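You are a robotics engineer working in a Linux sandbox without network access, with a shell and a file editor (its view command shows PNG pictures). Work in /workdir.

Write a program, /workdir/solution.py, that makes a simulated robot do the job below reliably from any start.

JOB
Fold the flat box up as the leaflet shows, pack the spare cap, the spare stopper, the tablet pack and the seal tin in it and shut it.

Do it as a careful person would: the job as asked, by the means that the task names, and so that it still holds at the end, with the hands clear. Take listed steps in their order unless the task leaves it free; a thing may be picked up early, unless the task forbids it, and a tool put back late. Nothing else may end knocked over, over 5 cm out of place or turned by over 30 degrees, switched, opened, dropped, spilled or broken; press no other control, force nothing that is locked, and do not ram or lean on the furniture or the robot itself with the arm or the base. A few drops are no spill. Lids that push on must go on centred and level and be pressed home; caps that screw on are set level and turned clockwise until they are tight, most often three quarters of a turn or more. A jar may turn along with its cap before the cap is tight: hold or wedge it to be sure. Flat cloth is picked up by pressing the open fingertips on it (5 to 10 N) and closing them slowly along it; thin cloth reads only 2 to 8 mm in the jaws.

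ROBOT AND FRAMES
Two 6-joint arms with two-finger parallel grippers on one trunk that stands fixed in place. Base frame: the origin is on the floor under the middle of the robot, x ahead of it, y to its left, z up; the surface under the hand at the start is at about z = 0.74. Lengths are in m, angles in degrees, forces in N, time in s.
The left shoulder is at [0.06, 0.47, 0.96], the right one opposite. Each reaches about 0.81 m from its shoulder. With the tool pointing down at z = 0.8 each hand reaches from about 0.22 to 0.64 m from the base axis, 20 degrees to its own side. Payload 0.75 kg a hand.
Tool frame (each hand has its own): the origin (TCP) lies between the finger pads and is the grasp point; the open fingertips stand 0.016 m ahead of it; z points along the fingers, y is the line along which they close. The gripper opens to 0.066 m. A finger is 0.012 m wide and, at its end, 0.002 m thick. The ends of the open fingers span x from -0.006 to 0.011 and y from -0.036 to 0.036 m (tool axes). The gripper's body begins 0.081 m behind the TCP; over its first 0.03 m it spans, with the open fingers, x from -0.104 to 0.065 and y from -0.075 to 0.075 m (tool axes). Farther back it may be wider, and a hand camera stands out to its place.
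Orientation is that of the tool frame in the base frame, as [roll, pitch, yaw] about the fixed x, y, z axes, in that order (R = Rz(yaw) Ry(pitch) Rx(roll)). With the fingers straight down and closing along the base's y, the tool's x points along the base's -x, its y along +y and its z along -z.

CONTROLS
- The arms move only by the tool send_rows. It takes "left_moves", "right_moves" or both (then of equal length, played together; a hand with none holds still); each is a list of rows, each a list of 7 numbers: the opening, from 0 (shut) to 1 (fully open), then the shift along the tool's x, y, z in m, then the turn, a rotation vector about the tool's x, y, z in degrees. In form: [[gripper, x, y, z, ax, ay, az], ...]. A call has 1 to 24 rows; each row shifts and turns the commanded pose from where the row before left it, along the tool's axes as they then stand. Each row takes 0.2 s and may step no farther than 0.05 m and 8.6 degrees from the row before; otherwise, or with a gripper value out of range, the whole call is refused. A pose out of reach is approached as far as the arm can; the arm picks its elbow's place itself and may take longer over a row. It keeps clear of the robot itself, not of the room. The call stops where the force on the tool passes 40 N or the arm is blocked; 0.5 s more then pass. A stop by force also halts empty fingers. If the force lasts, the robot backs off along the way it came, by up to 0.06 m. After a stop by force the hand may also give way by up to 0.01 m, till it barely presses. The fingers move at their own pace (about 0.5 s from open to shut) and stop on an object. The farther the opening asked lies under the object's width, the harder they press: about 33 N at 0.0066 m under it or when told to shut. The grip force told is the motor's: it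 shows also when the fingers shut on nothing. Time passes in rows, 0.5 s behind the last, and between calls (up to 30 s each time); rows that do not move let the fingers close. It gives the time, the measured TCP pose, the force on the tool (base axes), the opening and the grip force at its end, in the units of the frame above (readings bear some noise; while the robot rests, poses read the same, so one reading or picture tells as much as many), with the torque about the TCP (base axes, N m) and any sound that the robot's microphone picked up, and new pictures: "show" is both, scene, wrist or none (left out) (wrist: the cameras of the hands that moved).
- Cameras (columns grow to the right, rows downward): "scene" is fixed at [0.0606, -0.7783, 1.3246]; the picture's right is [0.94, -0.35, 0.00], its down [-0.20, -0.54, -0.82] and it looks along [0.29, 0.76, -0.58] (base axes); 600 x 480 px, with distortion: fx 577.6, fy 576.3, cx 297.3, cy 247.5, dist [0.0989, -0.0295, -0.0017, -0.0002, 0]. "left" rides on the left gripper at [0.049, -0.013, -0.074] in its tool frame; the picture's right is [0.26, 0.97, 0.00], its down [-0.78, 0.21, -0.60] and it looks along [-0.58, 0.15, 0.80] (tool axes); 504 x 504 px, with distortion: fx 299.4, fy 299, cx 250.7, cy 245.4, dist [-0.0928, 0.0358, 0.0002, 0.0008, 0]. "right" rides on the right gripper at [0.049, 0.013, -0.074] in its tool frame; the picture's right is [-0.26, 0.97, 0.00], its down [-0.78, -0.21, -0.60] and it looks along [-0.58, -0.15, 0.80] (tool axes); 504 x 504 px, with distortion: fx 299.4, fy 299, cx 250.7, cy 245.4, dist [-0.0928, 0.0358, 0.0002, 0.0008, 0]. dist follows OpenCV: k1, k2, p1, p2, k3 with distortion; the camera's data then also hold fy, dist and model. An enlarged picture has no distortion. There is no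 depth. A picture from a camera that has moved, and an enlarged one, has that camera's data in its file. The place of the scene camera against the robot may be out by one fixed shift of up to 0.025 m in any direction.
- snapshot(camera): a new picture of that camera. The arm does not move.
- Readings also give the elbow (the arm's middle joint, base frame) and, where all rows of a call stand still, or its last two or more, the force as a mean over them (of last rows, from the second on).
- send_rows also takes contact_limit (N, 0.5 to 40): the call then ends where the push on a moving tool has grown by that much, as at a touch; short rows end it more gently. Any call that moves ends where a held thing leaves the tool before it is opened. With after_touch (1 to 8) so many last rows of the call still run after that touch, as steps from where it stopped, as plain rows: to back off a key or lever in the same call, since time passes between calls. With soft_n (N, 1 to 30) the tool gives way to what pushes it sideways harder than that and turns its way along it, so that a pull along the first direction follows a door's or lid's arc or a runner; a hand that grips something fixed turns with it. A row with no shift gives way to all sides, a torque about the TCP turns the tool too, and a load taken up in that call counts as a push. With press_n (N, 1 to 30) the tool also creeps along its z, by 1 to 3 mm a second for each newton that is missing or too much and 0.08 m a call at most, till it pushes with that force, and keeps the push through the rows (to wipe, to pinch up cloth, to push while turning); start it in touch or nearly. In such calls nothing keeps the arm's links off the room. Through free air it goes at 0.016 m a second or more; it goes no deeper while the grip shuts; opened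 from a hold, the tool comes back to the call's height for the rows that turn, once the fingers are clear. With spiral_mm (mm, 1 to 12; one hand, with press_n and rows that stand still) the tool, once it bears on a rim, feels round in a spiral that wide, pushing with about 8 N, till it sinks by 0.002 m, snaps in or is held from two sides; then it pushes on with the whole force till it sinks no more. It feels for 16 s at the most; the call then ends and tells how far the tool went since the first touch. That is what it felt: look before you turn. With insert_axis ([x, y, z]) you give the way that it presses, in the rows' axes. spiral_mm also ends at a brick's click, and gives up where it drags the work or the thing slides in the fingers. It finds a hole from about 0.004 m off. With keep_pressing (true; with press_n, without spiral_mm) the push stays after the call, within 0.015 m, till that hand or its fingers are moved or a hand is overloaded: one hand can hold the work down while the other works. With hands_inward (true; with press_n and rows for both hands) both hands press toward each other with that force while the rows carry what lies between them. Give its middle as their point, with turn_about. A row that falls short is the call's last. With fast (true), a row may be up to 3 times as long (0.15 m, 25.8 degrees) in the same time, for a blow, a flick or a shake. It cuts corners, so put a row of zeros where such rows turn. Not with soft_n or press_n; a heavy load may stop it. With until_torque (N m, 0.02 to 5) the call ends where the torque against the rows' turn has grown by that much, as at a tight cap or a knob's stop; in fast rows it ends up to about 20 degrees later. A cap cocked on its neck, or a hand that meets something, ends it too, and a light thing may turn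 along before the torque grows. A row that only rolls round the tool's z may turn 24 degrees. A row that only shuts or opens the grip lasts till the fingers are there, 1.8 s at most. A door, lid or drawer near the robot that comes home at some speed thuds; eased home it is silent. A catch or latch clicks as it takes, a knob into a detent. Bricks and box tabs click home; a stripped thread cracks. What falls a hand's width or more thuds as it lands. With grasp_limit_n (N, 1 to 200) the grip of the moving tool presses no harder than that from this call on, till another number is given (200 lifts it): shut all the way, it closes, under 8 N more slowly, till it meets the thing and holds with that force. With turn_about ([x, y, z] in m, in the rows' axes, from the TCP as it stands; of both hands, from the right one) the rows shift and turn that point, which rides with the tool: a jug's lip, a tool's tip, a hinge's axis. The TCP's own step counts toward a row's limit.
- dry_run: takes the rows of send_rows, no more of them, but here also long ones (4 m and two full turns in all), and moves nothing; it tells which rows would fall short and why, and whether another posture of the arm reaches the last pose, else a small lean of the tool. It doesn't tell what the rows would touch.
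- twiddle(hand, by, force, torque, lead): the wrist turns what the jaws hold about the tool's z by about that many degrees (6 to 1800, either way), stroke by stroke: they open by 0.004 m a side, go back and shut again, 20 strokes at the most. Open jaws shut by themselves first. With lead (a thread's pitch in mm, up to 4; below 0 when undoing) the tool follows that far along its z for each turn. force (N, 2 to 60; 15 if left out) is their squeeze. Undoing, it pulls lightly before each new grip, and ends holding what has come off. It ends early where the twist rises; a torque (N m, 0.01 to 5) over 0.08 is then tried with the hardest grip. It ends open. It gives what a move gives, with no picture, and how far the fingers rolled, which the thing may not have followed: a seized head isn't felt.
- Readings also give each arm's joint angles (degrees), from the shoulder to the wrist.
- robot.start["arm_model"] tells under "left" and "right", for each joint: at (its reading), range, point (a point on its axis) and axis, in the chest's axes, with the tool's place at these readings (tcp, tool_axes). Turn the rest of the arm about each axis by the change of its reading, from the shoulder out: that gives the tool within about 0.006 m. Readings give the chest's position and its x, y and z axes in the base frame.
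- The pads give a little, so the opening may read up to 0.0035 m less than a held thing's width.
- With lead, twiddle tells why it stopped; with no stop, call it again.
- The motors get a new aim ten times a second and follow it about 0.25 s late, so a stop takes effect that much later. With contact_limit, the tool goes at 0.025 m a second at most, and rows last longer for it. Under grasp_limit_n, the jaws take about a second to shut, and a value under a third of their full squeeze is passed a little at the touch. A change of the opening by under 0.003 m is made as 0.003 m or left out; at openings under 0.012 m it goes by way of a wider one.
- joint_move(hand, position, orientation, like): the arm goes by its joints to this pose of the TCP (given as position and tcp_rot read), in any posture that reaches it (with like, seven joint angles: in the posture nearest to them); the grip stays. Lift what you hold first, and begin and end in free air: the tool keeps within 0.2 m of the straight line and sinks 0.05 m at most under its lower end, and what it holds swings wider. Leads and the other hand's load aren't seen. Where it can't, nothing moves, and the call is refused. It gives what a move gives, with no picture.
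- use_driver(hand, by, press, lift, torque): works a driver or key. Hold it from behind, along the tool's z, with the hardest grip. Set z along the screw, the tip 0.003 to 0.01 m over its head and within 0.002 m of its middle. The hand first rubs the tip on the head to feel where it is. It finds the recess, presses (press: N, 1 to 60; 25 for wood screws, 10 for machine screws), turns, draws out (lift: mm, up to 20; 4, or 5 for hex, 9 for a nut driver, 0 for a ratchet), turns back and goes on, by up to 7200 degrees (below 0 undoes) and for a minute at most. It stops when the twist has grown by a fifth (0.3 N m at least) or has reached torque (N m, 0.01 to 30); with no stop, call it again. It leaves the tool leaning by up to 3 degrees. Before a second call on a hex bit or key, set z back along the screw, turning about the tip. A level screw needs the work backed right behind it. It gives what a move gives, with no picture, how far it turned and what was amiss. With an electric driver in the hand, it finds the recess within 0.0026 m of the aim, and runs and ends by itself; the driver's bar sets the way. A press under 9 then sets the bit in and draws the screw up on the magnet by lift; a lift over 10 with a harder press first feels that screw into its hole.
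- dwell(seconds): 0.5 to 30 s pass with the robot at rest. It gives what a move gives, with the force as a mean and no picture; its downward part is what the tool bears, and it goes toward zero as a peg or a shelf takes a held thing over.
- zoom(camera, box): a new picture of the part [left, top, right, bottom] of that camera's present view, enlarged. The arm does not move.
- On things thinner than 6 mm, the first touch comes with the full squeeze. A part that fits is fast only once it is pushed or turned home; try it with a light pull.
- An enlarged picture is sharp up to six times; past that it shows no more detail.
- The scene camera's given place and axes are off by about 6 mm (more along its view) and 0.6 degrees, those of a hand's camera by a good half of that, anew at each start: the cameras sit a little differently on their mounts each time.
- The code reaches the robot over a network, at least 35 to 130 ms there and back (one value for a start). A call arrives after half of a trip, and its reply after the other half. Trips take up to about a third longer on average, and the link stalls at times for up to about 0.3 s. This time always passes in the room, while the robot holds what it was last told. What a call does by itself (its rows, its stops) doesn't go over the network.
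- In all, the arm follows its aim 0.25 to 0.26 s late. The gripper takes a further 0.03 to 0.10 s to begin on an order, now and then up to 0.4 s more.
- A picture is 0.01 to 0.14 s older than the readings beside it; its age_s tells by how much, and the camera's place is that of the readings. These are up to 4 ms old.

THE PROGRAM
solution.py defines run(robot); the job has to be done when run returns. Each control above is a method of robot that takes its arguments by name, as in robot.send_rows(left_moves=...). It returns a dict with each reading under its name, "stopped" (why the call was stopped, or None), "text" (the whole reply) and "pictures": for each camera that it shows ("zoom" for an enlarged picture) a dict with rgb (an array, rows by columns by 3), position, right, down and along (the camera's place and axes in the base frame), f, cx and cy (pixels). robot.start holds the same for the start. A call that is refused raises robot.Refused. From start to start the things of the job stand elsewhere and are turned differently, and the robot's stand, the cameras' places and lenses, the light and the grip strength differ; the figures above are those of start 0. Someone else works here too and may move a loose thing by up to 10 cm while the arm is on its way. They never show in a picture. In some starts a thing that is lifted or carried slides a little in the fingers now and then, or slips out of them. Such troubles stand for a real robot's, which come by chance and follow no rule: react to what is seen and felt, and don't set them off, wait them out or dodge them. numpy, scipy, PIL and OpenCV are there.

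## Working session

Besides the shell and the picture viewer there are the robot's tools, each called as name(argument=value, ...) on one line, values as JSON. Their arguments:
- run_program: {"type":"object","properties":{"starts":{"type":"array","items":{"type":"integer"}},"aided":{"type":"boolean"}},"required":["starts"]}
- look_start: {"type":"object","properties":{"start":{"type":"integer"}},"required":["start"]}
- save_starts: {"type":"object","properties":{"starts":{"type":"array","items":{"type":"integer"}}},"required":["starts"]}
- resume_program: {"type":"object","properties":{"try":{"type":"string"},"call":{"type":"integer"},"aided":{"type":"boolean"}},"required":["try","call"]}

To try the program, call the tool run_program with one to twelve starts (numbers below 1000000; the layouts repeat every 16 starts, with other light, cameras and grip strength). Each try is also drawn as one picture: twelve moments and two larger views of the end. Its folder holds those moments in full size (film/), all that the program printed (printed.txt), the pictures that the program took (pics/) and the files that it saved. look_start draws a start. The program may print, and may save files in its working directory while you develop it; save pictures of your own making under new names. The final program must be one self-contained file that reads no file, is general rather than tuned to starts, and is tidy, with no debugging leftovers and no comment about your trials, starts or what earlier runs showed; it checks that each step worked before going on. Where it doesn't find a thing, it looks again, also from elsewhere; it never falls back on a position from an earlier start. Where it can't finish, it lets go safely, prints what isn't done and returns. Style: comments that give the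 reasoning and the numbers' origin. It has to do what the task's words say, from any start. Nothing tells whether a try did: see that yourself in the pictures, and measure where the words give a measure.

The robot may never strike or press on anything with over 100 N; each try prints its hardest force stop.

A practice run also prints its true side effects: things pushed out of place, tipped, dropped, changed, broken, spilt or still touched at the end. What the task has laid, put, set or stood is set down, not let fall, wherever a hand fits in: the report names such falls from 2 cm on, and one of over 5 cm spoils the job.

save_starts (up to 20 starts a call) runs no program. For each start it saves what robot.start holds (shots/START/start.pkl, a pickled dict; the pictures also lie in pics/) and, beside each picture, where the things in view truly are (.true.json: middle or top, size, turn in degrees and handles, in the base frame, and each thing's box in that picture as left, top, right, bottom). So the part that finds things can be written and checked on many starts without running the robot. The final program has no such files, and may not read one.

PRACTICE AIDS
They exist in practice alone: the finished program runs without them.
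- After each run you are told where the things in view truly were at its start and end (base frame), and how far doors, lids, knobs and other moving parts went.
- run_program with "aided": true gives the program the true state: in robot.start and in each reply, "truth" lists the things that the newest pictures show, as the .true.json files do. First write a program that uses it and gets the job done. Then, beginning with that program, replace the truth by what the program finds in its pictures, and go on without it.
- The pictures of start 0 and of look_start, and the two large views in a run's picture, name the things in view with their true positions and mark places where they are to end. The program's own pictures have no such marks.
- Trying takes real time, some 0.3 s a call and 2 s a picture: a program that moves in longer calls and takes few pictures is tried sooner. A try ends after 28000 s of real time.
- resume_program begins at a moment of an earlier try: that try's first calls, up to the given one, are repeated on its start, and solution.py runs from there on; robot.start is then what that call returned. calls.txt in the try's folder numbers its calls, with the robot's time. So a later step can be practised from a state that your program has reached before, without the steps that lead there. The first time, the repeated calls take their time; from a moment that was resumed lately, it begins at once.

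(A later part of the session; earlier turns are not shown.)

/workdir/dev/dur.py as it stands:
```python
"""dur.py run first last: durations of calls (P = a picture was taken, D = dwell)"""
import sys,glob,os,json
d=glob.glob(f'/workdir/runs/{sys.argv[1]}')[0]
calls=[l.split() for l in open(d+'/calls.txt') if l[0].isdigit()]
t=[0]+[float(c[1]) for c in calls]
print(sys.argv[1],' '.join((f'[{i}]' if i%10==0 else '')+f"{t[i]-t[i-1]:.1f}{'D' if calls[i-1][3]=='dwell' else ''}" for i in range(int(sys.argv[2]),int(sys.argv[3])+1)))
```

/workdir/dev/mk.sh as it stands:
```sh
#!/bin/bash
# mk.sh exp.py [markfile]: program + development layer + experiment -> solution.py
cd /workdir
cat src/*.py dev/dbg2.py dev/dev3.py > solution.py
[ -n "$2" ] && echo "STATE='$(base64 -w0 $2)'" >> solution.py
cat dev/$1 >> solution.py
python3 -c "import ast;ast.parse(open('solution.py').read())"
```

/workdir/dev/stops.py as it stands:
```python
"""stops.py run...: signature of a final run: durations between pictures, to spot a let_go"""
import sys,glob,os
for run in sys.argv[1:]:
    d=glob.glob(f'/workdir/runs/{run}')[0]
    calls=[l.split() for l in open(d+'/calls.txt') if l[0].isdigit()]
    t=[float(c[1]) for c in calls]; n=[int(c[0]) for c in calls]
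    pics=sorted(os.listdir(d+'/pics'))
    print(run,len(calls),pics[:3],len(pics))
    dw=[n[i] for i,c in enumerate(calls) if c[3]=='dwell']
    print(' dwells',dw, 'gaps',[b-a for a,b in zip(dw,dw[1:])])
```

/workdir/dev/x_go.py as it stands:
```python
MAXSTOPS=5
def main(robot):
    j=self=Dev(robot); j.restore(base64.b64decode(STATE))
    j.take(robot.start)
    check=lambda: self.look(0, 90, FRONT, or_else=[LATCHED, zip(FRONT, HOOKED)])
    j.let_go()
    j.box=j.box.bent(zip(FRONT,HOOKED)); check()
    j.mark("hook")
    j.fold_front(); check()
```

View /tmp/m.png

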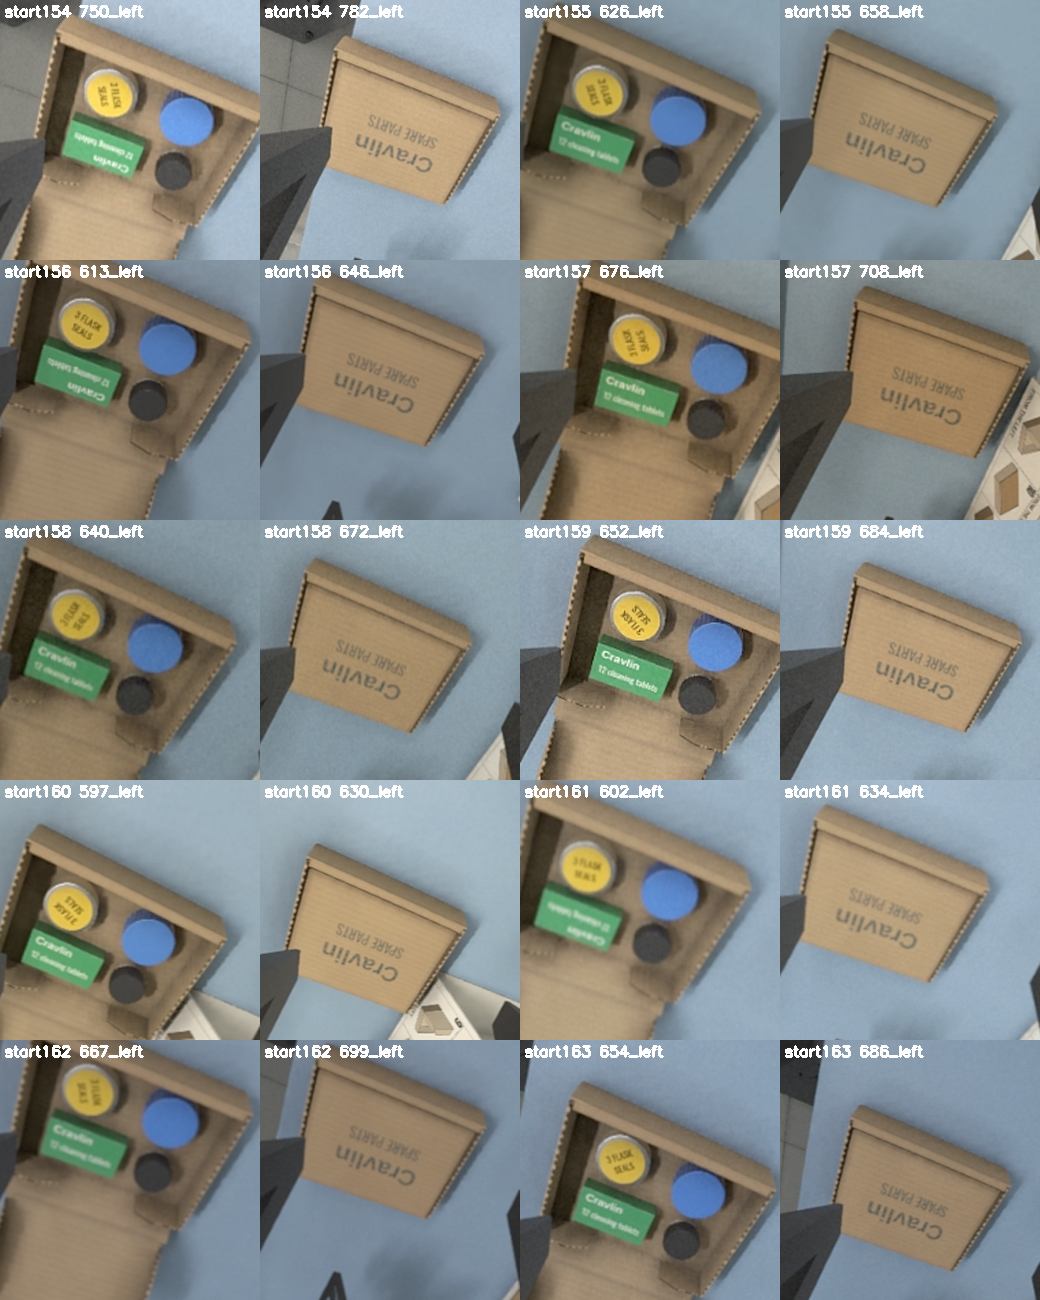

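```bash
cd /workdir; python3 dev/dur.py 116_start157 320 425; echo; python3 dev/stops.py 116_start160 116_start161 116_start163; python3 dev/dur.py 116_start160 275 360; echo; python3 dev/dur.py 116_start162 1 638; head -5 runs/116_start162/calls.txt; ls runs/116_start162
```

```text
116_start157 [320]3.8 1.2 1.7 5.5 3.0 2.5D 2.6 0.9 4.2 1.1 [330]3.8 1.1 5.2 0.9 1.0 1.8 2.7 2.1 5.5 4.1 [340]1.5 1.4 2.5 1.0 1.5D 1.1 2.0 1.5 3.4 1.1 [350]1.8 1.2 5.5 1.4 1.1 2.2 1.1 3.5 5.3 3.8 [360]1.0 1.9 1.7 1.0 1.9 5.0 1.1 5.4 1.2 2.4 [370]1.3 2.6 1.1 1.2 1.1 1.0 4.7 2.0 1.9 2.2 [380]1.1 2.0 1.1 5.2 1.7 1.4 2.5 1.2 0.9 1.1 [390]1.1 5.1 2.4 1.9 3.2 1.1 2.0 1.2 5.1 1.8 [400]1.3 2.6 1.1 1.1 1.2 0.9 4.8 1.9 2.0 3.1 [410]1.2 1.9 1.2 7.1 1.2 2.3 5.4 1.8 1.3 5.4 [420]1.3 4.6D 2.5 1.4 2.7 5.6

116_start160 572 ['000_left.json', '000_left.png', '000_right.json'] 206
 dwells [132, 181, 199, 215, 231, 247, 279, 298, 333, 378, 410, 441, 457, 565, 568] gaps [49, 18, 16, 16, 16, 32, 19, 35, 45, 32, 31, 16, 108, 3]
116_start161 574 ['000_left.json', '000_left.png', '000_right.json'] 208
 dwells [128, 173, 191, 207, 223, 239, 270, 289, 338, 385, 417, 446, 461, 567, 570] gaps [45, 18, 16, 16, 16, 31, 19, 49, 47, 32, 29, 15, 106, 3]
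116_start163 627 ['000_left.json', '000_left.png', '000_right.json'] 224
 dwells [172, 221, 239, 255, 271, 285, 316, 335, 384, 431, 466, 497, 514, 620, 623] gaps [49, 18, 16, 16, 14, 31, 19, 49, 47, 35, 31, 17, 106, 3]
116_start160 1.4 1.7 5.4 3.0 2.5D [280]2.6 0.9 3.2 1.1 4.3 1.1 5.2 0.9 1.0 1.4 [290]2.2 1.8 5.9 4.5 1.6 1.4 2.5 1.2 1.5D 1.2 [300]1.9 1.8 3.1 1.2 1.8 1.1 5.3 1.4 1.1 2.0 [310]1.2 2.3 1.4 2.6 1.1 1.2 1.2 1.0 4.7 2.0 [320]1.9 1.9 1.2 1.7 1.2 6.9 1.3 2.4 5.4 1.7 [330]1.4 5.3 1.6 4.6D 2.5 1.4 2.7 5.5 0.8 1.1 [340]5.0 1.2 8.3 0.8 5.7 1.0 2.0 5.0 1.1 1.0 [350]2.0 5.1 1.2 5.0 1.1 2.4 1.4 2.5 1.2 1.2 [360]1.1

116_start162 2.2 1.9 1.2 3.2 1.1 3.6 2.5 1.2 3.0 [10]1.1 3.0 5.3 1.1 1.6 1.2 1.6 1.1 1.9 1.1 [20]2.9 1.1 1.9 1.1 2.3 1.2 1.9 1.1 2.8 1.2 [30]5.7 1.1 1.8 1.2 2.3 5.0 1.2 2.1 1.1 1.8 [40]1.1 3.1 1.1 2.2 1.2 3.2 1.1 2.3 1.1 2.1 [50]1.2 2.8 1.1 3.4 1.1 1.8 1.1 2.4 5.5 1.1 [60]2.4 1.1 1.8 2.8 1.1 1.4 0.9 1.2 0.9 1.2 [70]1.7 1.9 1.1 1.7 1.2 2.1 1.2 1.7 2.2 1.1 [80]2.2 0.9 1.2 0.9 1.2 1.7 1.8 1.1 1.8 2.5 [90]1.1 2.2 1.1 1.8 2.2 1.3 2.2 0.9 1.2 0.9 [100]2.0 1.7 1.8 1.1 2.1 1.2 2.0 1.1 1.8 2.6 [110]1.1 2.2 0.9 1.2 0.9 1.6 1.7 1.8 1.1 2.6 [120]1.2 2.3 1.2 7.0 4.9 1.0 1.7 5.0 1.4 1.1 [130]1.2 1.1 1.4 1.9 5.0 1.1 5.0 1.1 3.2 1.8 [140]1.3 2.6 1.6 1.3 1.1 1.5 4.7 2.2 1.9 2.6 [150]1.1 2.2 1.2 7.3 3.1 1.1 2.4 5.4 1.7 1.4 [160]5.1 4.6D 2.5 1.4 2.5 5.4 1.2 5.3 2.4 1.1 [170]5.0 5.4 4.0 0.9 1.9 3.3 1.2 1.2 1.1 1.2 [180]1.1 2.1 4.9 1.2 5.4 1.1 3.2 1.7 1.4 2.5 [190]1.4 1.1 1.2 1.4 4.8 1.2 1.6 1.7 1.4 0.9 [200]0.9 2.3 2.0 1.2 2.9 1.2 7.2 1.5 1.2 2.3 [210]5.4 1.2 1.7 1.4 5.1 4.6D 2.5 1.4 2.5 5.4 [220]1.1 1.2 5.4 1.5 1.1 6.5 5.9 1.0 3.8 0.9 [230]1.9 2.5 1.1 1.2 1.1 1.2 1.1 2.0 5.0 1.1 [240]5.5 1.1 3.1 5.8 1.3 1.1 2.2 2.5 1.4 1.5 [250]3.8 4.5D 2.6 2.3 1.6 1.1 5.4 2.5 1.3 7.4 [260]2.8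 1.2 2.1 1.8 1.3 1.5 3.8 4.5D 2.4 2.4 [270]1.7 1.2 5.4 2.6 1.1 5.0 5.7 1.1 2.2 2.3 [280]1.4 1.6 3.7 4.5D 2.4 2.5 1.6 1.2 5.1 1.2 [290]8.0 1.2 1.1 2.2 1.7 1.4 1.9 3.9 4.5D 2.4 [300]2.5 1.8 1.1 5.4 1.9 1.2 6.3 1.4 2.5 1.2 [310]0.9 1.2 0.9 5.2 2.3 2.0 2.2 1.2 3.8 1.1 [320]7.7 1.7 2.0 1.7 4.2 1.1 1.8 5.4 2.9 2.5D [330]2.6 0.9 3.2 1.2 3.7 1.2 5.2 0.9 1.0 1.4 [340]2.8 1.8 5.9 4.1 1.6 1.3 2.6 0.9 1.6D 1.1 [350]1.9 1.6 3.4 1.1 1.8 1.1 5.5 1.4 1.1 2.0 [360]1.1 3.4 5.4 4.2 1.0 1.7 2.6 1.3 1.2 0.9 [370]2.0 4.9 1.2 5.4 1.1 2.4 1.4 2.5 1.2 1.1 [380]0.8 1.1 1.5 4.7 2.0 1.9 2.0 1.1 2.0 1.2 [390]7.6 1.2 2.3 5.4 1.7 1.4 5.4 1.5 4.5D 2.6 [400]1.4 2.7 5.4 1.1 5.2 1.2 7.1 5.7 1.1 1.7 [410]2.6 1.1 1.2 1.1 1.2 1.1 2.0 5.0 1.1 5.4 [420]1.1 2.5 1.3 2.6 1.1 1.1 1.2 1.4 4.8 1.3 [430]1.4 0.9 1.8 1.8 1.9 2.4 3.3 1.2 2.3 1.1 [440]7.9 0.8 1.1 2.4 5.4 0.7 1.8 1.4 5.4 1.5 [450]4.6D 2.5 1.4 2.7 5.4 0.7 1.2 5.5 0.7 1.2 [460]5.1 3.3 1.4 2.5 1.2 1.2 1.2 1.4 4.8 1.9 [470]2.0 3.5 1.2 3.4 1.1 7.7 1.1 2.4 2.8 1.7 [480]1.3 3.8 4.5D 2.2 1.5 2.6 2.7 1.2 5.6 1.1 [490]8.5 5.3 0.8 0.9 1.8 2.5 1.0 2.0 5.0 1.2 [500]5.4 1.1 3.0 5.7 1.1 2.0 1.5 1.6 2.4 4.4 [510]3.5D 2.5 2.0 2.4 2.7 1.2 5.1 1.2 6.5 1.1 [520]2.1 3.3 2.0 5.3 1.2 4.5D 3.4 0.9 2.4 3.3 [530]1.2 5.1 1.2 3.5 2.7 1.2 2.0 1.1 1.8 2.1 [540]1.4 3.7 1.4 1.1 1.0 1.1 1.8 2.2 1.2 2.7 [550]1.2 2.5 1.1 1.8 2.9 1.4 4.5 1.4 1.1 1.0 [560]1.1 1.8 2.3 1.2 3.4 1.7 1.2 1.8 1.1 1.8 [570]2.6 1.3 5.4 0.7 1.4 1.1 1.0 1.5 1.8 3.9 [580]3.4 1.2 3.3 2.2 1.1 3.0 1.2 1.8 2.1 1.4 [590]5.3 1.9 1.5 1.1 1.0 1.8 1.7 4.0 2.8 1.1 [600]1.2 1.1 2.1 1.1 2.0 1.2 6.7 1.9 1.6 0.9 [610]4.2 1.5 3.6 2.5 3.4 0.9 1.2 2.9 2.6 5.8 [620]1.4 1.1 4.3 1.3 1.2 2.0 1.9 1.5 2.0 0.9 [630]1.4 4.5D 1.2 3.1 8.6D 3.8 1.2 3.3 1.1
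1 2.2 s send_rows
2 4.1 s send_rows
3 5.3 s send_rows
4 8.5 s send_rows
5 9.6 s send_rows
calls.txt
film
film.png
pics
printed.txt
solution.py
```

```bash
cd /workdir; cat src/c_move.py; cat dev/ex.sh dev/go.sh; ls dev
```

```text
# --------------------------------------------------------------------------------------------------
# Moving
# --------------------------------------------------------------------------------------------------
PLATFORM = (190.0, 835.0)       # x of the front edge, z of the top of the plate that the arms stand on


class Stopped(Trouble):
    """The robot ended a call early."""


class Mover:
    """Plans and plays paths for one or both hands."""

    def __init__(self, robot):
        self.robot = robot
        self.reading = robot.start
        self.arms = {h: Arm(h, robot.start) for h in HANDS}
        self.box, self.clicks, self.loaded = None, 0, False
        self.far_limit = lambda y: np.full(np.shape(y), 520.0)

    def take(self, reading):
        self.reading = reading
        self.clicks += str(reading.get("heard")).count("click")
        for arm in self.arms.values():
            arm.read(reading)

    def wait(self, seconds):
        self.take(self.robot.dwell(seconds=seconds))

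    def room(self, arm, q, g):
        """The gap that the arm leaves to the platform and to the leaflet, which leans back by at least 1 in 2."""
        p, r = arm.balls(q, g)
        platform = np.hypot(np.maximum(p[:, 0] - PLATFORM[0], 0), np.maximum(p[:, 2] - PLATFORM[1], 0))
        leaflet = 0.9 * (self.far_limit(p[:, 1]) + 0.5 * (p[:, 2] - TABLE) - p[:, 0])
        return (np.minimum(platform, leaflet) - r).min()

    def apart(self, arm, q, g):
        """The gap to the other arm."""
        second = self.arms[other(arm.name)]
        (p, r), (p2, r2) = arm.balls(q, g), second.balls(second.aim, second.goal.g)
        return (norm(p[:, None] - p2, axis=2) - r2 - r[:, None]).min()

    def clearance(self, arm, q, g):
        """The gap to everything: the things on the table (up to 30 mm high), the box, the room and the other arm."""
        p, r = arm.balls(q, g)
        gaps = np.minimum(p[:, 2] - TABLE - 30, self.box.distance(p) if self.box else np.inf)
        return min((gaps - r).min(), self.room(arm, q, g), self.apart(arm, q, g))

    def straight(self, arm, poses, pace):
        """Joint angles along straight lines through the poses, at `pace` mm a row at the most."""
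        path, last, q = [], arm.goal, arm.aim
        for pose in poses:
            last = Pose(last.tcp + last.R @ pose.at, last.R, last.g, pose.at, last.push)
            n = int(np.ceil(max(norm(pose.p - last.p) / pace, deg(norm(logm(last.R.T @ pose.R))) / min(7, pace),
                                norm(pose.push - last.push) / 4, abs(pose.g - last.g) / max(2 * pace, 8), 1)))
            for i in range(1, n + 1):
                step = last.toward(pose, i / n)
                q = arm.solve(step, q)
                if not within(q) and not within(q, -3):
                    raise Trouble(f"the {arm.name} arm does not reach {step.p.round()}")
                path.append((q, step))
            last = pose
        return path

    def route(self, arm, pose):
        """A way through free air, straight in the joints, with the shoulder raised on the way as far as it takes."""
        end = arm.solve(pose)
        if not within(end):
            raise Trouble(f"the {arm.name} arm does not reach {pose.p.round()}")
        enough = min(20, self.clearance(arm, arm.aim, arm.goal.g) - 2, self.clearance(arm, end, pose.g) - 2)
        ways = []
        for raised in (0, 8, 16, 26, 38):
            lift = rad(raised) * vec(0, -1, 0.5, 0, 0, 0)
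            stops, way = [arm.aim, arm.aim + lift, end + lift, end], []
            for a, b in zip(stops, stops[1:]):
                n = np.ceil(max(norm(chain(a)[0] - chain(b)[0]) / 35, deg(np.abs(b - a)).max() / 7))
                way += list(np.linspace(a, b, int(n) + 1)[1:])
            way = way or [end]
            openings = np.linspace(arm.goal.g, pose.g, len(way) + 1)[1:]
            gap = min(self.clearance(arm, q, g) for q, g in zip(way, openings))
            ways.append((gap, [(q, pose.but(g=g)) for q, g in zip(way, openings)]))
            if gap >= enough:
                break
        gap, way = max(ways, key=lambda w: w[0])
        if gap < min(enough, 0) - 5:
            raise Trouble(f"the {arm.name} arm finds no free way to {pose.p.round()}")
        return way

    def play(self, paths, rest=0, show=None, **options):
        """Sends the paths, stretched to one length, in as many calls as they need."""
        n = max(map(len, paths.values()))
        rows, shares = {h: [] for h in paths}, []
        for i in range(1, n + rest + 1):
            steps = {}
            for h, path in paths.items():
                arm, k = self.arms[h], min(i, n) * len(path) // n
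                steps[h] = arm.step(*(path[k - 1] if k else (arm.aim, arm.goal)))
            parts = int(max(max(norm(d) / 48, deg(norm(w)) / 8.4) for d, _, w in steps.values())) + 1
            shares += [(min(i, n) - 1) / n] * parts
            for h, (d, R, w) in steps.items():
                for k in range(parts):
                    shift = (R @ expm(w * k / parts)).T @ d / parts / 1000
                    rows[h].append([float(x) for x in (np.clip(self.arms[h].goal.g / SPAN, 0, 1), *shift, *deg(w / parts))])
        for i in range(0, len(shares), 24):
            last = {"show": show} if show and i + 24 >= len(shares) else {}
            self.take(self.robot.send_rows(**{h + "_moves": r[i:i + 24] for h, r in rows.items()}, **options, **last))
            why = self.reading["stopped"]
            if why:
                # Any stop takes the commands of both hands back to where they are.
                still = {h: [(arm.aim, arm.goal)] for h, arm in self.arms.items() if h not in paths}
                for arm in self.arms.values():
                    arm.settle()
                lost = re.search(r"row (\d+).*left the tool", why)
                if self.loaded or not lost:
                    raise Stopped(why)
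                # Card that only ceases to press on a finger is no loss: both hands go on.
                if still:
                    self.play(still)
                share = shares[min(i + int(lost[1]), len(shares)) - 1]
                return self.play({h: path[int(share * len(path)):] for h, path in paths.items()}, rest, show, **options)
        for h in paths:
            # Near a straight wrist the arm may roll its forearm over; the same pose then has other angles.
            arm = self.arms[h]
            arm.aim = unchain(*chain(arm.aim)[:2], arm.q)

    def go(self, pace=30, rest=0, free=False, **targets):
        """Straight lines through one or more poses for each hand named; other keywords go to send_rows."""
        options = {k: targets.pop(k) for k in list(targets) if k not in HANDS}
        self.play({h: self.straight(self.arms[h], t if isinstance(t, list) else [t], pace) for h, t in targets.items()},
                  rest, **options)
        if free:
            for h in targets:
                self.arms[h].learn()

    def move(self, hand, poses, pace=30, **options):
        self.go(pace, **{hand: poses}, **options)

    def travel(self, hand, pose):
        """Goes through free air.  Where the robot keeps clear of itself it cuts a command short without a word."""
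        arm = self.arms[hand]
        if self.apart(arm, arm.solve(pose), pose.g) < 0:
            raise Trouble(f"the {other(hand)} hand is in the way")
        for _ in range(3):
            self.play({hand: self.route(arm, pose)})
            if norm(arm.point() - pose.p) < 16:
                return arm.learn()
            self.note(("short", hand, arm.point() - pose.p))
            arm.settle()
        raise Trouble(f"the {hand} hand does not get to {pose.p.round()}")

    def hover(self, hand, pose):
        """Travels to a pose.  If the other hand only waits in the air nearby, it first makes room: more for work than
        for a look."""
        arm, needed = self.arms[hand], 40 if pose.tcp[2] > TABLE + 180 else 150
        if self.arms[other(hand)].goal.tcp[2] > TABLE + 170 and self.apart(arm, arm.solve(pose), pose.g) < needed:
            self.stand_by(other(hand))
        self.travel(hand, pose)

    def grip(self, hand, g, limit=None):
        """Only the fingers move; a row without a step lasts till they are there.  Returns the opening."""
        arm = self.arms[hand]
        arm.goal = arm.goal.but(g=g)
        options = {"grasp_limit_n": limit} if limit else {}
        self.take(self.robot.send_rows(**{hand + "_moves": [[g / SPAN, 0, 0, 0, 0, 0, 0]] * 2}, **options))
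        return arm.width

    def lift_clear(self, *hands, height=90):
        """Takes the push off and goes straight up."""
        goals = {h: self.arms[h].goal for h in hands}
        self.go(20, **{h: [p.slack(4 * UP), p.slack(max(TABLE + height - p.p[2], 5) * UP)] for h, p in goals.items()})

    def stand_by(self, *hands):
        for h in hands:
            side = self.arms[h].side
            pose = Pose(vec(310, 370 * side, TABLE + 170), rot_z(rad(-30 * side)) @ DOWN, self.arms[h].goal.g)
            if norm(self.arms[h].goal.tcp - pose.tcp) > 5:
                self.travel(h, pose)

    def viewpoint(self, hand, target, offset, heading):
        """The pose that puts the hand's camera at target + offset, with the picture's lower edge toward `heading`.

        The target shows 24 degrees off the tool's z, in the middle of the part that the open fingers leave free.
        """
        R = tool(-offset, np.cross(UP, heading)) @ rot_y(rad(24))
        return Pose(target + offset, R, SPAN, at=self.arms[hand].mount[0])
#!/bin/bash
# ex.sh run mark-or-call  < body of main(j): experiment from any note of a run
cd /workdir; m=runs/$1/mark_$2.pkl
[ -f $m ] || { m=/tmp/mark.pkl; python3 -c "import pickle;open('$m','wb').write(pickle.load(open('runs/$1/marks.pkl','rb'))[$2])"; }
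{ echo "MAXSTOPS=${MAXSTOPS:-0}"; echo "def main(robot):"; echo "    j=self=Dev(robot); j.restore(base64.b64decode(STATE))"; sed 's/^/    /'; } > dev/x_go.py
dev/mk.sh x_go.py $m; python3 -c "import pickle;print('resume $1 call',pickle.load(open('$m','rb'))[0])"
#!/bin/bash
# go.sh first last [run mark]
cd /workdir; echo "def main(robot): Dev(robot).steps('$1','$2')" > dev/x_go.py; [ -n "$EXTRA" ] && echo "$EXTRA" >> dev/x_go.py
if [ -n "$3" ]; then dev/mk.sh x_go.py runs/$3/mark_$4.pkl; grep "MARK $4" runs/$3/log.txt; else dev/mk.sh x_go.py; fi
b.sh
bias.pkl
blank_rect.png
box.py
cal.pkl
cal_0.pkl
cal_1.pkl
cal_10.pkl
cal_11.pkl
cal_13.pkl
cal_3.pkl
cal_7.pkl
cal_9.pkl
check.py
core.py
core_v1.py
data.py
dbg.py
dbg2.py
dev3.py
dur.py
errfit.py
errfit2.py
errfit3.py
ex.sh
exp.py
exphead.py
f.sh
fake.py
fake2.py
final.sh
flat.py
fold.py
fold_v1.py
geo0.py
go.sh
ident.py
ident2.py
ident3.py
inside.py
kin.py
l.sh
lib0.py
log.txt
mk.sh
mont.py
overview.py
pics.py
plan_view.py
planv.py
plot.py
poses.pkl
rect.py
s.sh
seq.py
stiff.py
stops.py
sub.py
t1.py
t2.py
t_bias.py
t_bias2.py
t_bias3.py
t_cal.py
t_cast.py
t_col.py
t_find.py
t_gap.py
t_item.py
t_keys.py
t_leaf.py
t_look.py
t_map.py
t_miss.py
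t_over.py
t_pack.py
t_pinch.py
t_sil.py
t_stop.py
t_table.py
t_tip.py
trace.py
x_a.py
x_cal.py
x_go.py
```

```bash
cd /workdir; cat dev/s.sh; cat dev/exphead.py | head -120; EXTRA="MAXSTOPS=12" dev/go.sh survey shut; wc -l solution.py
```

```text
#!/bin/bash
# s.sh [run]: short summary of the last (or given) run's logs
d=$(ls -d /workdir/runs/${1}* | tail -1); p=${d%_start*}
for r in ${p}_*; do echo "== $r"; grep -E "STOP|trouble|short|failed|POSE OFF|Trouble|Error| cal " $r/log.txt | sed 's/np.float64//g; s/ | l .*//; s/ | r .*//' | cut -c1-170 | head -${N:-12}
 echo "   $(grep MARK $r/log.txt | awk '{printf "%s:%s ",$2,$3}')"; grep LOOK $r/log.txt | tail -1 | cut -c1-120; done
CAL={4:{'left':np.r_[rad([0.93,0.64,0.45,-3.39,-0.79,0.79]),1.15,4.14,-.38,rad([-.77,-.47]),[0]*6],'right':np.r_[rad([-0.61,-0.75,-0.37,1.54,0.23,2.65]),.56,1.3,-.22,rad([-.07,1.08]),[0]*6]}}
def run(robot):
    robot=Spy(robot)
    try: main(robot)
    except Quit: pass
    except Exception:
        import traceback; log(traceback.format_exc()[-900:])
    finally: robot.save()
TN={'front wall':'front','wall top':'top','inner wall':'inner','back wall':'back','lid':'lid','lid flap':'flap'}
for _s,_n in((FAR,'left'),(NEAR,'right')):
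    TN.update({_n+' side':('side',_s),_n+' front ear':('front ear',_s),_n+' back ear':('back ear',_s),_n+' lid wing':('wing',_s)})
def true_box(r,old=None):
    T=truth(r); b=T.get('flat box')
    ang=dict(old.angles) if old else {}
    ang.update({TN[n]:t['now'] for n,t in T.items() if n in TN})
    return Box(vec(*b['centre'])*1000,b['yaw']%360-180,ang) if b else old.bent(ang)
FAKE=False
class Dev(Folder):
    def __init__(s,robot):
        super().__init__(robot); s.shown={}
        for h in HANDS:
            s.arms[h].errors=CAL[4][h]; s.arms[h].goal=Pose(*s.arms[h].true(),66,at=(0,0,0))
        s.box=true_box(robot.start) if not FAKE else FAKE
    def play(s,paths,rest=0,**kw):
        if FAKE:
            t=check_paths(s,paths)
            if t: log('   CLEAR',sys._getframe(2).f_code.co_name,sys._getframe(2).f_lineno,t)
            for h,p in paths.items(): s.arms[h].aim=s.arms[h].q=p[-1][0]; s.arms[h].goal=p[-1][1]
            return True
        return super().play(paths,rest,**kw)
    def grip(s,h,g,limit=None):
        if FAKE: s.arms[h].goal=s.arms[h].goal.but(g=g); return g
        return super().grip(h,g,limit)
    def look(s,pic=True):
        if FAKE: return
        if pic: s.robot.snapshot(camera='scene')
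        s.box=true_box(s.robot.rec[-1],s.box)
    def note(s,t,pic=False):
        if FAKE: return log(t)
        if pic: s.robot.snapshot(camera='scene')
        r=s.robot.rec[-1]; b=true_box(r,s.box); a=b.angles
        ch=' '.join(f"{k if isinstance(k,str) else k[0].replace(' ear','E')+'NxF'[k[1]+1]}={v:.{int(v<40)}f}" for k,v in a.items() if abs(v-s.shown.get(k,0))>=1.5)
        s.shown.update({k:v for k,v in a.items() if abs(v-s.shown.get(k,0))>=1.5})
        f=lambda v:','.join(f'{x:.0f}' for x in v); W=s.box.frame()[0].T
        log(s.robot.n,t,'|',ch,'| box',f(b.centre[:2]),f'{b.yaw:.0f}','t',truth(r).get('flat box',{}).get('tilt'),'|',' '.join(f"{h[0]} {f(s.box.local(k.point()))} e {f(W@(k.point()-k.goal.p))} F {f(W@k.force)} w{k.width:.0f}" for h,k in s.arms.items()))
    def close_up(s,at=(0,66,15),half=50):
        if FAKE: return
        c=s.__dict__.setdefault('scam',None) or {k:v for k,v in s.robot.snapshot(camera='scene')['pictures']['scene'].items() if k!='rgb'}; s.scam=c
        X=(s.box.at(*at)/1000-c['position'])@np.array([c['right'],c['down'],c['along']]).T
        u,v=c['cx']+c['f']*X[0]/X[2],c['cy']+c['f']*X[1]/X[2]
        s.robot.zoom(camera='scene',box=[int(u-half),int(v-half*.8),int(u+half),int(v+half*.8)])
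    def mark(s,name):
        if FAKE: return
        st={k:v for k,v in vars(s).items() if k not in('robot','reading')}
        st['arms']={h:{**vars(a),'goal':vars(a.goal)} for h,a in s.arms.items()}; st['box']=vars(s.box)
        pickle.dump((s.robot.n,st),open(f'mark_{name}.pkl','wb')); log('MARK',name,s.robot.n)
    def restore(s):
        import base64
        s.robot.n,st=pickle.loads(base64.b64decode(STATE))
        for h,a in st.pop('arms').items():
            vars(s.arms[h]).update(a); s.arms[h].goal=Pose(**a['goal'])
        b=st.pop('box'); vars(s).update(st); s.box=Box(b['centre'],b['yaw'],b['angles'])
import sys
STATE=None
2030 solution.py
```

run_program(starts=[162,157,164,165,166,167,168,169,170,171,172,173], aided=true)

```text
start 162: the program ran to its end; ended at 1431 s after 610 calls; force stops 0; side effects: none; picture: runs/117_start162/film.png
truly, at the start (base frame, m): flat box middle [0.455, 0.042, 0.741], turned -169.0 degrees; spare cap middle [0.489, 0.28, 0.752], turned -178.0 degrees; flat box inside top [0.455, 0.04, 0.743], turned -169.0 degrees; spare stopper middle [0.581, 0.38, 0.753], turned -18.0 degrees; tablet pack middle [0.332, -0.269, 0.75], turned 61.0 degrees; seal tin middle [0.508, -0.318, 0.749], turned -157.0 degrees; flat box right lid wing middle [0.391, -0.164, 0.741], turned to 0.0 degrees (shut 90.0, open 0.0); flat box right back ear middle [0.363, -0.074, 0.741], turned to 0.0 degrees (shut 90.0, open 0.0); flat box inner wall middle [0.426, 0.184, 0.741], turned to 0.0 degrees (shut 90.0, open 0.0); flat box wall top middle [0.431, 0.16, 0.741], turned to -0.0 degrees (shut 90.0, open 0.0); flat box lid middle [0.491, -0.141, 0.741], turned to 0.0 degrees (shut 90.0, open 0.0); flat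 box right front ear middle [0.324, 0.116, 0.741], turned to -0.0 degrees (shut 90.0, open 0.0); flat box front wall middle [0.436, 0.136, 0.741], turned to -0.0 degrees (shut 90.0, open 0.0); flat box back wall middle [0.473, -0.052, 0.741], turned to -0.0 degrees (shut 90.0, open 0.0); flat box lid flap middle [0.508, -0.225, 0.741], turned to 0.0 degrees (shut 90.0, open 0.0); flat box right side middle [0.344, 0.02, 0.741], turned to 0.0 degrees (shut 90.0, open 0.0)
truly, at the end (base frame, m): flat box inside top [0.396, 0.049, 0.743], turned -177.0 degrees; flat box wall top middle [0.393, 0.121, 0.785], turned to 87.8 degrees (shut 90.0, open 0.0); flat box front wall middle [0.392, 0.125, 0.763], turned to 89.3 degrees (shut 90.0, open 0.0); flat box inner wall middle [0.393, 0.117, 0.764], turned to 91.3 degrees (shut 90.0, open 0.0); flat box lid flap middle [0.393, 0.113, 0.761], turned to 84.4 degrees (shut 90.0, open 0.0); flat box lid middle [0.396, 0.043, 0.782], turned to 95.1 degrees (shut 90.0, open 0.0); flat box back wall middle [0.4, -0.025, 0.763], turned to 87.3 degrees (shut 90.0, open 0.0); flat box right lid wing middle [0.312, 0.041, 0.765], turned to 97.5 degrees (shut 90.0, open 0.0); flat box right side middle [0.305, 0.046, 0.763], turned to 89.6 degrees (shut 90.0, open 0.0); flat box left side middle [0.488, 0.055, 0.763], turned to 89.6 degrees (shut 90.0, open 0.0)
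truly, parts that move: flat box right lid wing turns from 90 (shut) to 0 (open) degrees: 0 at the start, 0 to 169.5 on the way, 97.5 at the end; flat box right back ear turns from 90 (shut) to 0 (open) degrees: 0 at the start, -0.4 to 157.2 on the way, 89.4 at the end; flat box inner wall turns from 90 (shut) to 0 (open) degrees: 0 at the start, 0 to 110.2 on the way, 91.3 at the end; flat box wall top turns from 90 (shut) to 0 (open) degrees: -0 at the start, -0 to 89.5 on the way, 87.8 at the end; flat box lid turns from 90 (shut) to 0 (open) degrees: 0 at the start, -0.2 to 95.1 on the way, 95.1 at the end; flat box right front ear turns from 90 (shut) to 0 (open) degrees: -0 at the start, -0.4 to 151.3 on the way, 89.5 at the end; flat box front wall turns from 90 (shut) to 0 (open) degrees: -0 at the start, -0.1 to 90.7 on the way, 89.3 at the end; flat box back wall turns from 90 (shut) to 0 (open) degrees: -0 at the start, -0.2 to 90.6 on the way, 87.3 at the end

start 157: the program ran to its end; ended at 1407 s after 605 calls; force stops 0; side effects: none; picture: runs/117_start157/film.png
truly, at the start (base frame, m): flat box middle [0.341, 0.115, 0.741], turned -168.0 degrees; spare cap middle [0.33, 0.317, 0.752], turned -31.0 degrees; flat box inside top [0.342, 0.113, 0.743], turned -168.0 degrees; spare stopper middle [0.518, 0.333, 0.753], turned 110.0 degrees; tablet pack middle [0.292, -0.293, 0.75], turned 172.0 degrees; seal tin middle [0.445, -0.245, 0.749], turned -119.0 degrees; flat box left front ear middle [0.432, 0.233, 0.741], turned to -0.0 degrees (shut 90.0, open 0.0); flat box wall top middle [0.317, 0.233, 0.741], turned to -0.0 degrees (shut 90.0, open 0.0); flat box front wall middle [0.322, 0.208, 0.741], turned to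 -0.0 degrees (shut 90.0, open 0.0); flat box inner wall middle [0.312, 0.257, 0.741], turned to 0.0 degrees (shut 90.0, open 0.0); flat box lid middle [0.379, -0.068, 0.741], turned to 0.0 degrees (shut 90.0, open 0.0); flat box right lid wing middle [0.278, -0.091, 0.741], turned to 0.0 degrees (shut 90.0, open 0.0); flat box back wall middle [0.361, 0.021, 0.741], turned to -0.0 degrees (shut 90.0, open 0.0); flat box lid flap middle [0.396, -0.152, 0.741], turned to 0.0 degrees (shut 90.0, open 0.0); flat box left side middle [0.452, 0.137, 0.741], turned to 0.0 degrees (shut 90.0, open 0.0); flat box right back ear middle [0.25, -0.001, 0.741], turned to 0.0 degrees (shut 90.0, open 0.0)
truly, at the end (base frame, m): flat box middle [0.404, 0.073, 0.741], turned -175.0 degrees; flat box inside top [0.404, 0.071, 0.743], turned -175.0 degrees; flat box wall top middle [0.398, 0.144, 0.785], turned to 87.6 degrees (shut 90.0, open 0.0); flat box front wall middle [0.398, 0.147, 0.763], turned to 89.3 degrees (shut 90.0, open 0.0); flat box inner wall middle [0.399, 0.14, 0.764], turned to 91.4 degrees (shut 90.0, open 0.0); flat box lid flap middle [0.399, 0.135, 0.761], turned to 84.1 degrees (shut 90.0, open 0.0); flat box lid middle [0.405, 0.066, 0.781], turned to 95.4 degrees (shut 90.0, open 0.0); flat box back wall middle [0.41, -0.002, 0.763], turned to 87.3 degrees (shut 90.0, open 0.0); box leaflet middle [0.638, -0.074, 0.873], turned -81.0 degrees; flat box left lid wing middle [0.488, 0.075, 0.765], turned to 100.0 degrees (shut 90.0, open 0.0); flat box left side middle [0.495, 0.08, 0.763], turned to 89.6 degrees (shut 90.0, open 0.0); flat box right lid wing middle [0.32, 0.061, 0.765], turned to 98.1 degrees (shut 90.0, open 0.0); flat box right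 side middle [0.313, 0.065, 0.763], turned to 89.6 degrees (shut 90.0, open 0.0)
truly, parts that move: flat box left front ear turns from 90 (shut) to 0 (open) degrees: -0 at the start, -0.3 to 146 on the way, 89.5 at the end; flat box wall top turns from 90 (shut) to 0 (open) degrees: -0 at the start, -0 to 89.5 on the way, 87.6 at the end; flat box front wall turns from 90 (shut) to 0 (open) degrees: -0 at the start, -0.1 to 90.7 on the way, 89.3 at the end; flat box inner wall turns from 90 (shut) to 0 (open) degrees: 0 at the start, 0 to 110.1 on the way, 91.4 at the end; flat box lid turns from 90 (shut) to 0 (open) degrees: 0 at the start, -0.3 to 95.4 on the way, 95.4 at the end; flat box right lid wing turns from 90 (shut) to 0 (open) degrees: 0 at the start, 0 to 169.9 on the way, 98.1 at the end; flat box back wall turns from 90 (shut) to 0 (open) degrees: -0 at the start, -0.1 to 90.6 on the way, 87.3 at the end; flat box lid flap turns from 90 (shut) to 0 (open) degrees: 0 at the start, 0 to 107.7 on the way, 84.1 at the end

start 164: the program ran to its end; ended at 1446 s after 616 calls; force stops 0; side effects: none; picture: runs/117_start164/film.png
truly, at the start (base frame, m): flat box middle [0.441, 0.005, 0.741], turned -173.0 degrees; spare cap middle [0.39, 0.353, 0.752], turned 129.0 degrees; flat box inside top [0.442, 0.004, 0.743], turned -173.0 degrees; spare stopper middle [0.501, 0.221, 0.753], turned 144.0 degrees; tablet pack middle [0.339, -0.312, 0.75], turned -94.0 degrees; seal tin middle [0.436, -0.375, 0.749], turned -31.0 degrees; flat box right front ear middle [0.317, 0.088, 0.741], turned to -0.0 degrees (shut 90.0, open 0.0); flat box front wall middle [0.429, 0.1, 0.741], turned to -0.0 degrees (shut 90.0,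 open 0.0); flat box wall top middle [0.426, 0.125, 0.741], turned to -0.0 degrees (shut 90.0, open 0.0); flat box inner wall middle [0.423, 0.149, 0.741], turned to 0.0 degrees (shut 90.0, open 0.0); flat box right side middle [0.329, -0.009, 0.741], turned to 0.0 degrees (shut 90.0, open 0.0); flat box right lid wing middle [0.363, -0.195, 0.741], turned to 0.0 degrees (shut 90.0, open 0.0); flat box right back ear middle [0.341, -0.103, 0.741], turned to 0.0 degrees (shut 90.0, open 0.0); flat box lid middle [0.465, -0.18, 0.741], turned to 0.0 degrees (shut 90.0, open 0.0); flat box lid flap middle [0.476, -0.265, 0.741], turned to 0.0 degrees (shut 90.0, open 0.0); flat box left front ear middle [0.541, 0.117, 0.741], turned to -0.0 degrees (shut 90.0, open 0.0)
truly, at the end (base frame, m): flat box inside top [0.4, 0.048, 0.743], turned -179.0 degrees; flat box wall top middle [0.399, 0.121, 0.785], turned to 87.3 degrees (shut 90.0, open 0.0); flat box front wall middle [0.398, 0.124, 0.763], turned to 89.3 degrees (shut 90.0, open 0.0); flat box inner wall middle [0.399, 0.117, 0.764], turned to 91.8 degrees (shut 90.0, open 0.0); flat box lid flap middle [0.399, 0.112, 0.761], turned to 84.1 degrees (shut 90.0, open 0.0); flat box lid middle [0.4, 0.042, 0.781], turned to 95.4 degrees (shut 90.0, open 0.0); flat box back wall middle [0.401, -0.026, 0.763], turned to 87.3 degrees (shut 90.0, open 0.0); flat box right lid wing middle [0.315, 0.043, 0.765], turned to 97.2 degrees (shut 90.0, open 0.0); flat box right side middle [0.308, 0.048, 0.763], turned to 89.6 degrees (shut 90.0, open 0.0); flat box left side middle [0.492, 0.051, 0.763], turned to 89.6 degrees (shut 90.0, open 0.0)
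truly, parts that move: flat box right front ear turns from 90 (shut) to 0 (open) degrees: -0 at the start, -1.2 to 152.4 on the way, 89.5 at the end; flat box front wall turns from 90 (shut) to 0 (open) degrees: -0 at the start, -0.1 to 90.7 on the way, 89.3 at the end; flat box wall top turns from 90 (shut) to 0 (open) degrees: -0 at the start, -0 to 89.2 on the way, 87.3 at the end; flat box inner wall turns from 90 (shut) to 0 (open) degrees: 0 at the start, 0 to 110.5 on the way, 91.8 at the end; flat box right side turns from 90 (shut) to 0 (open) degrees: 0 at the start, 0 to 134.8 on the way, 89.6 at the end; flat box right lid wing turns from 90 (shut) to 0 (open) degrees: 0 at the start, 0 to 168.5 on the way, 97.2 at the end; flat box right back ear turns from 90 (shut) to 0 (open) degrees: 0 at the start, -1.2 to 156.4 on the way, 89.5 at the end; flat box lid turns from 90 (shut) to 0 (open) degrees: 0 at the start, -0.1 to 95.4 on the way, 95.4 at the end

start 165: the program ran to its end; ended at 1411 s after 593 calls; force stops 0; side effects: none; picture: runs/117_start165/film.png
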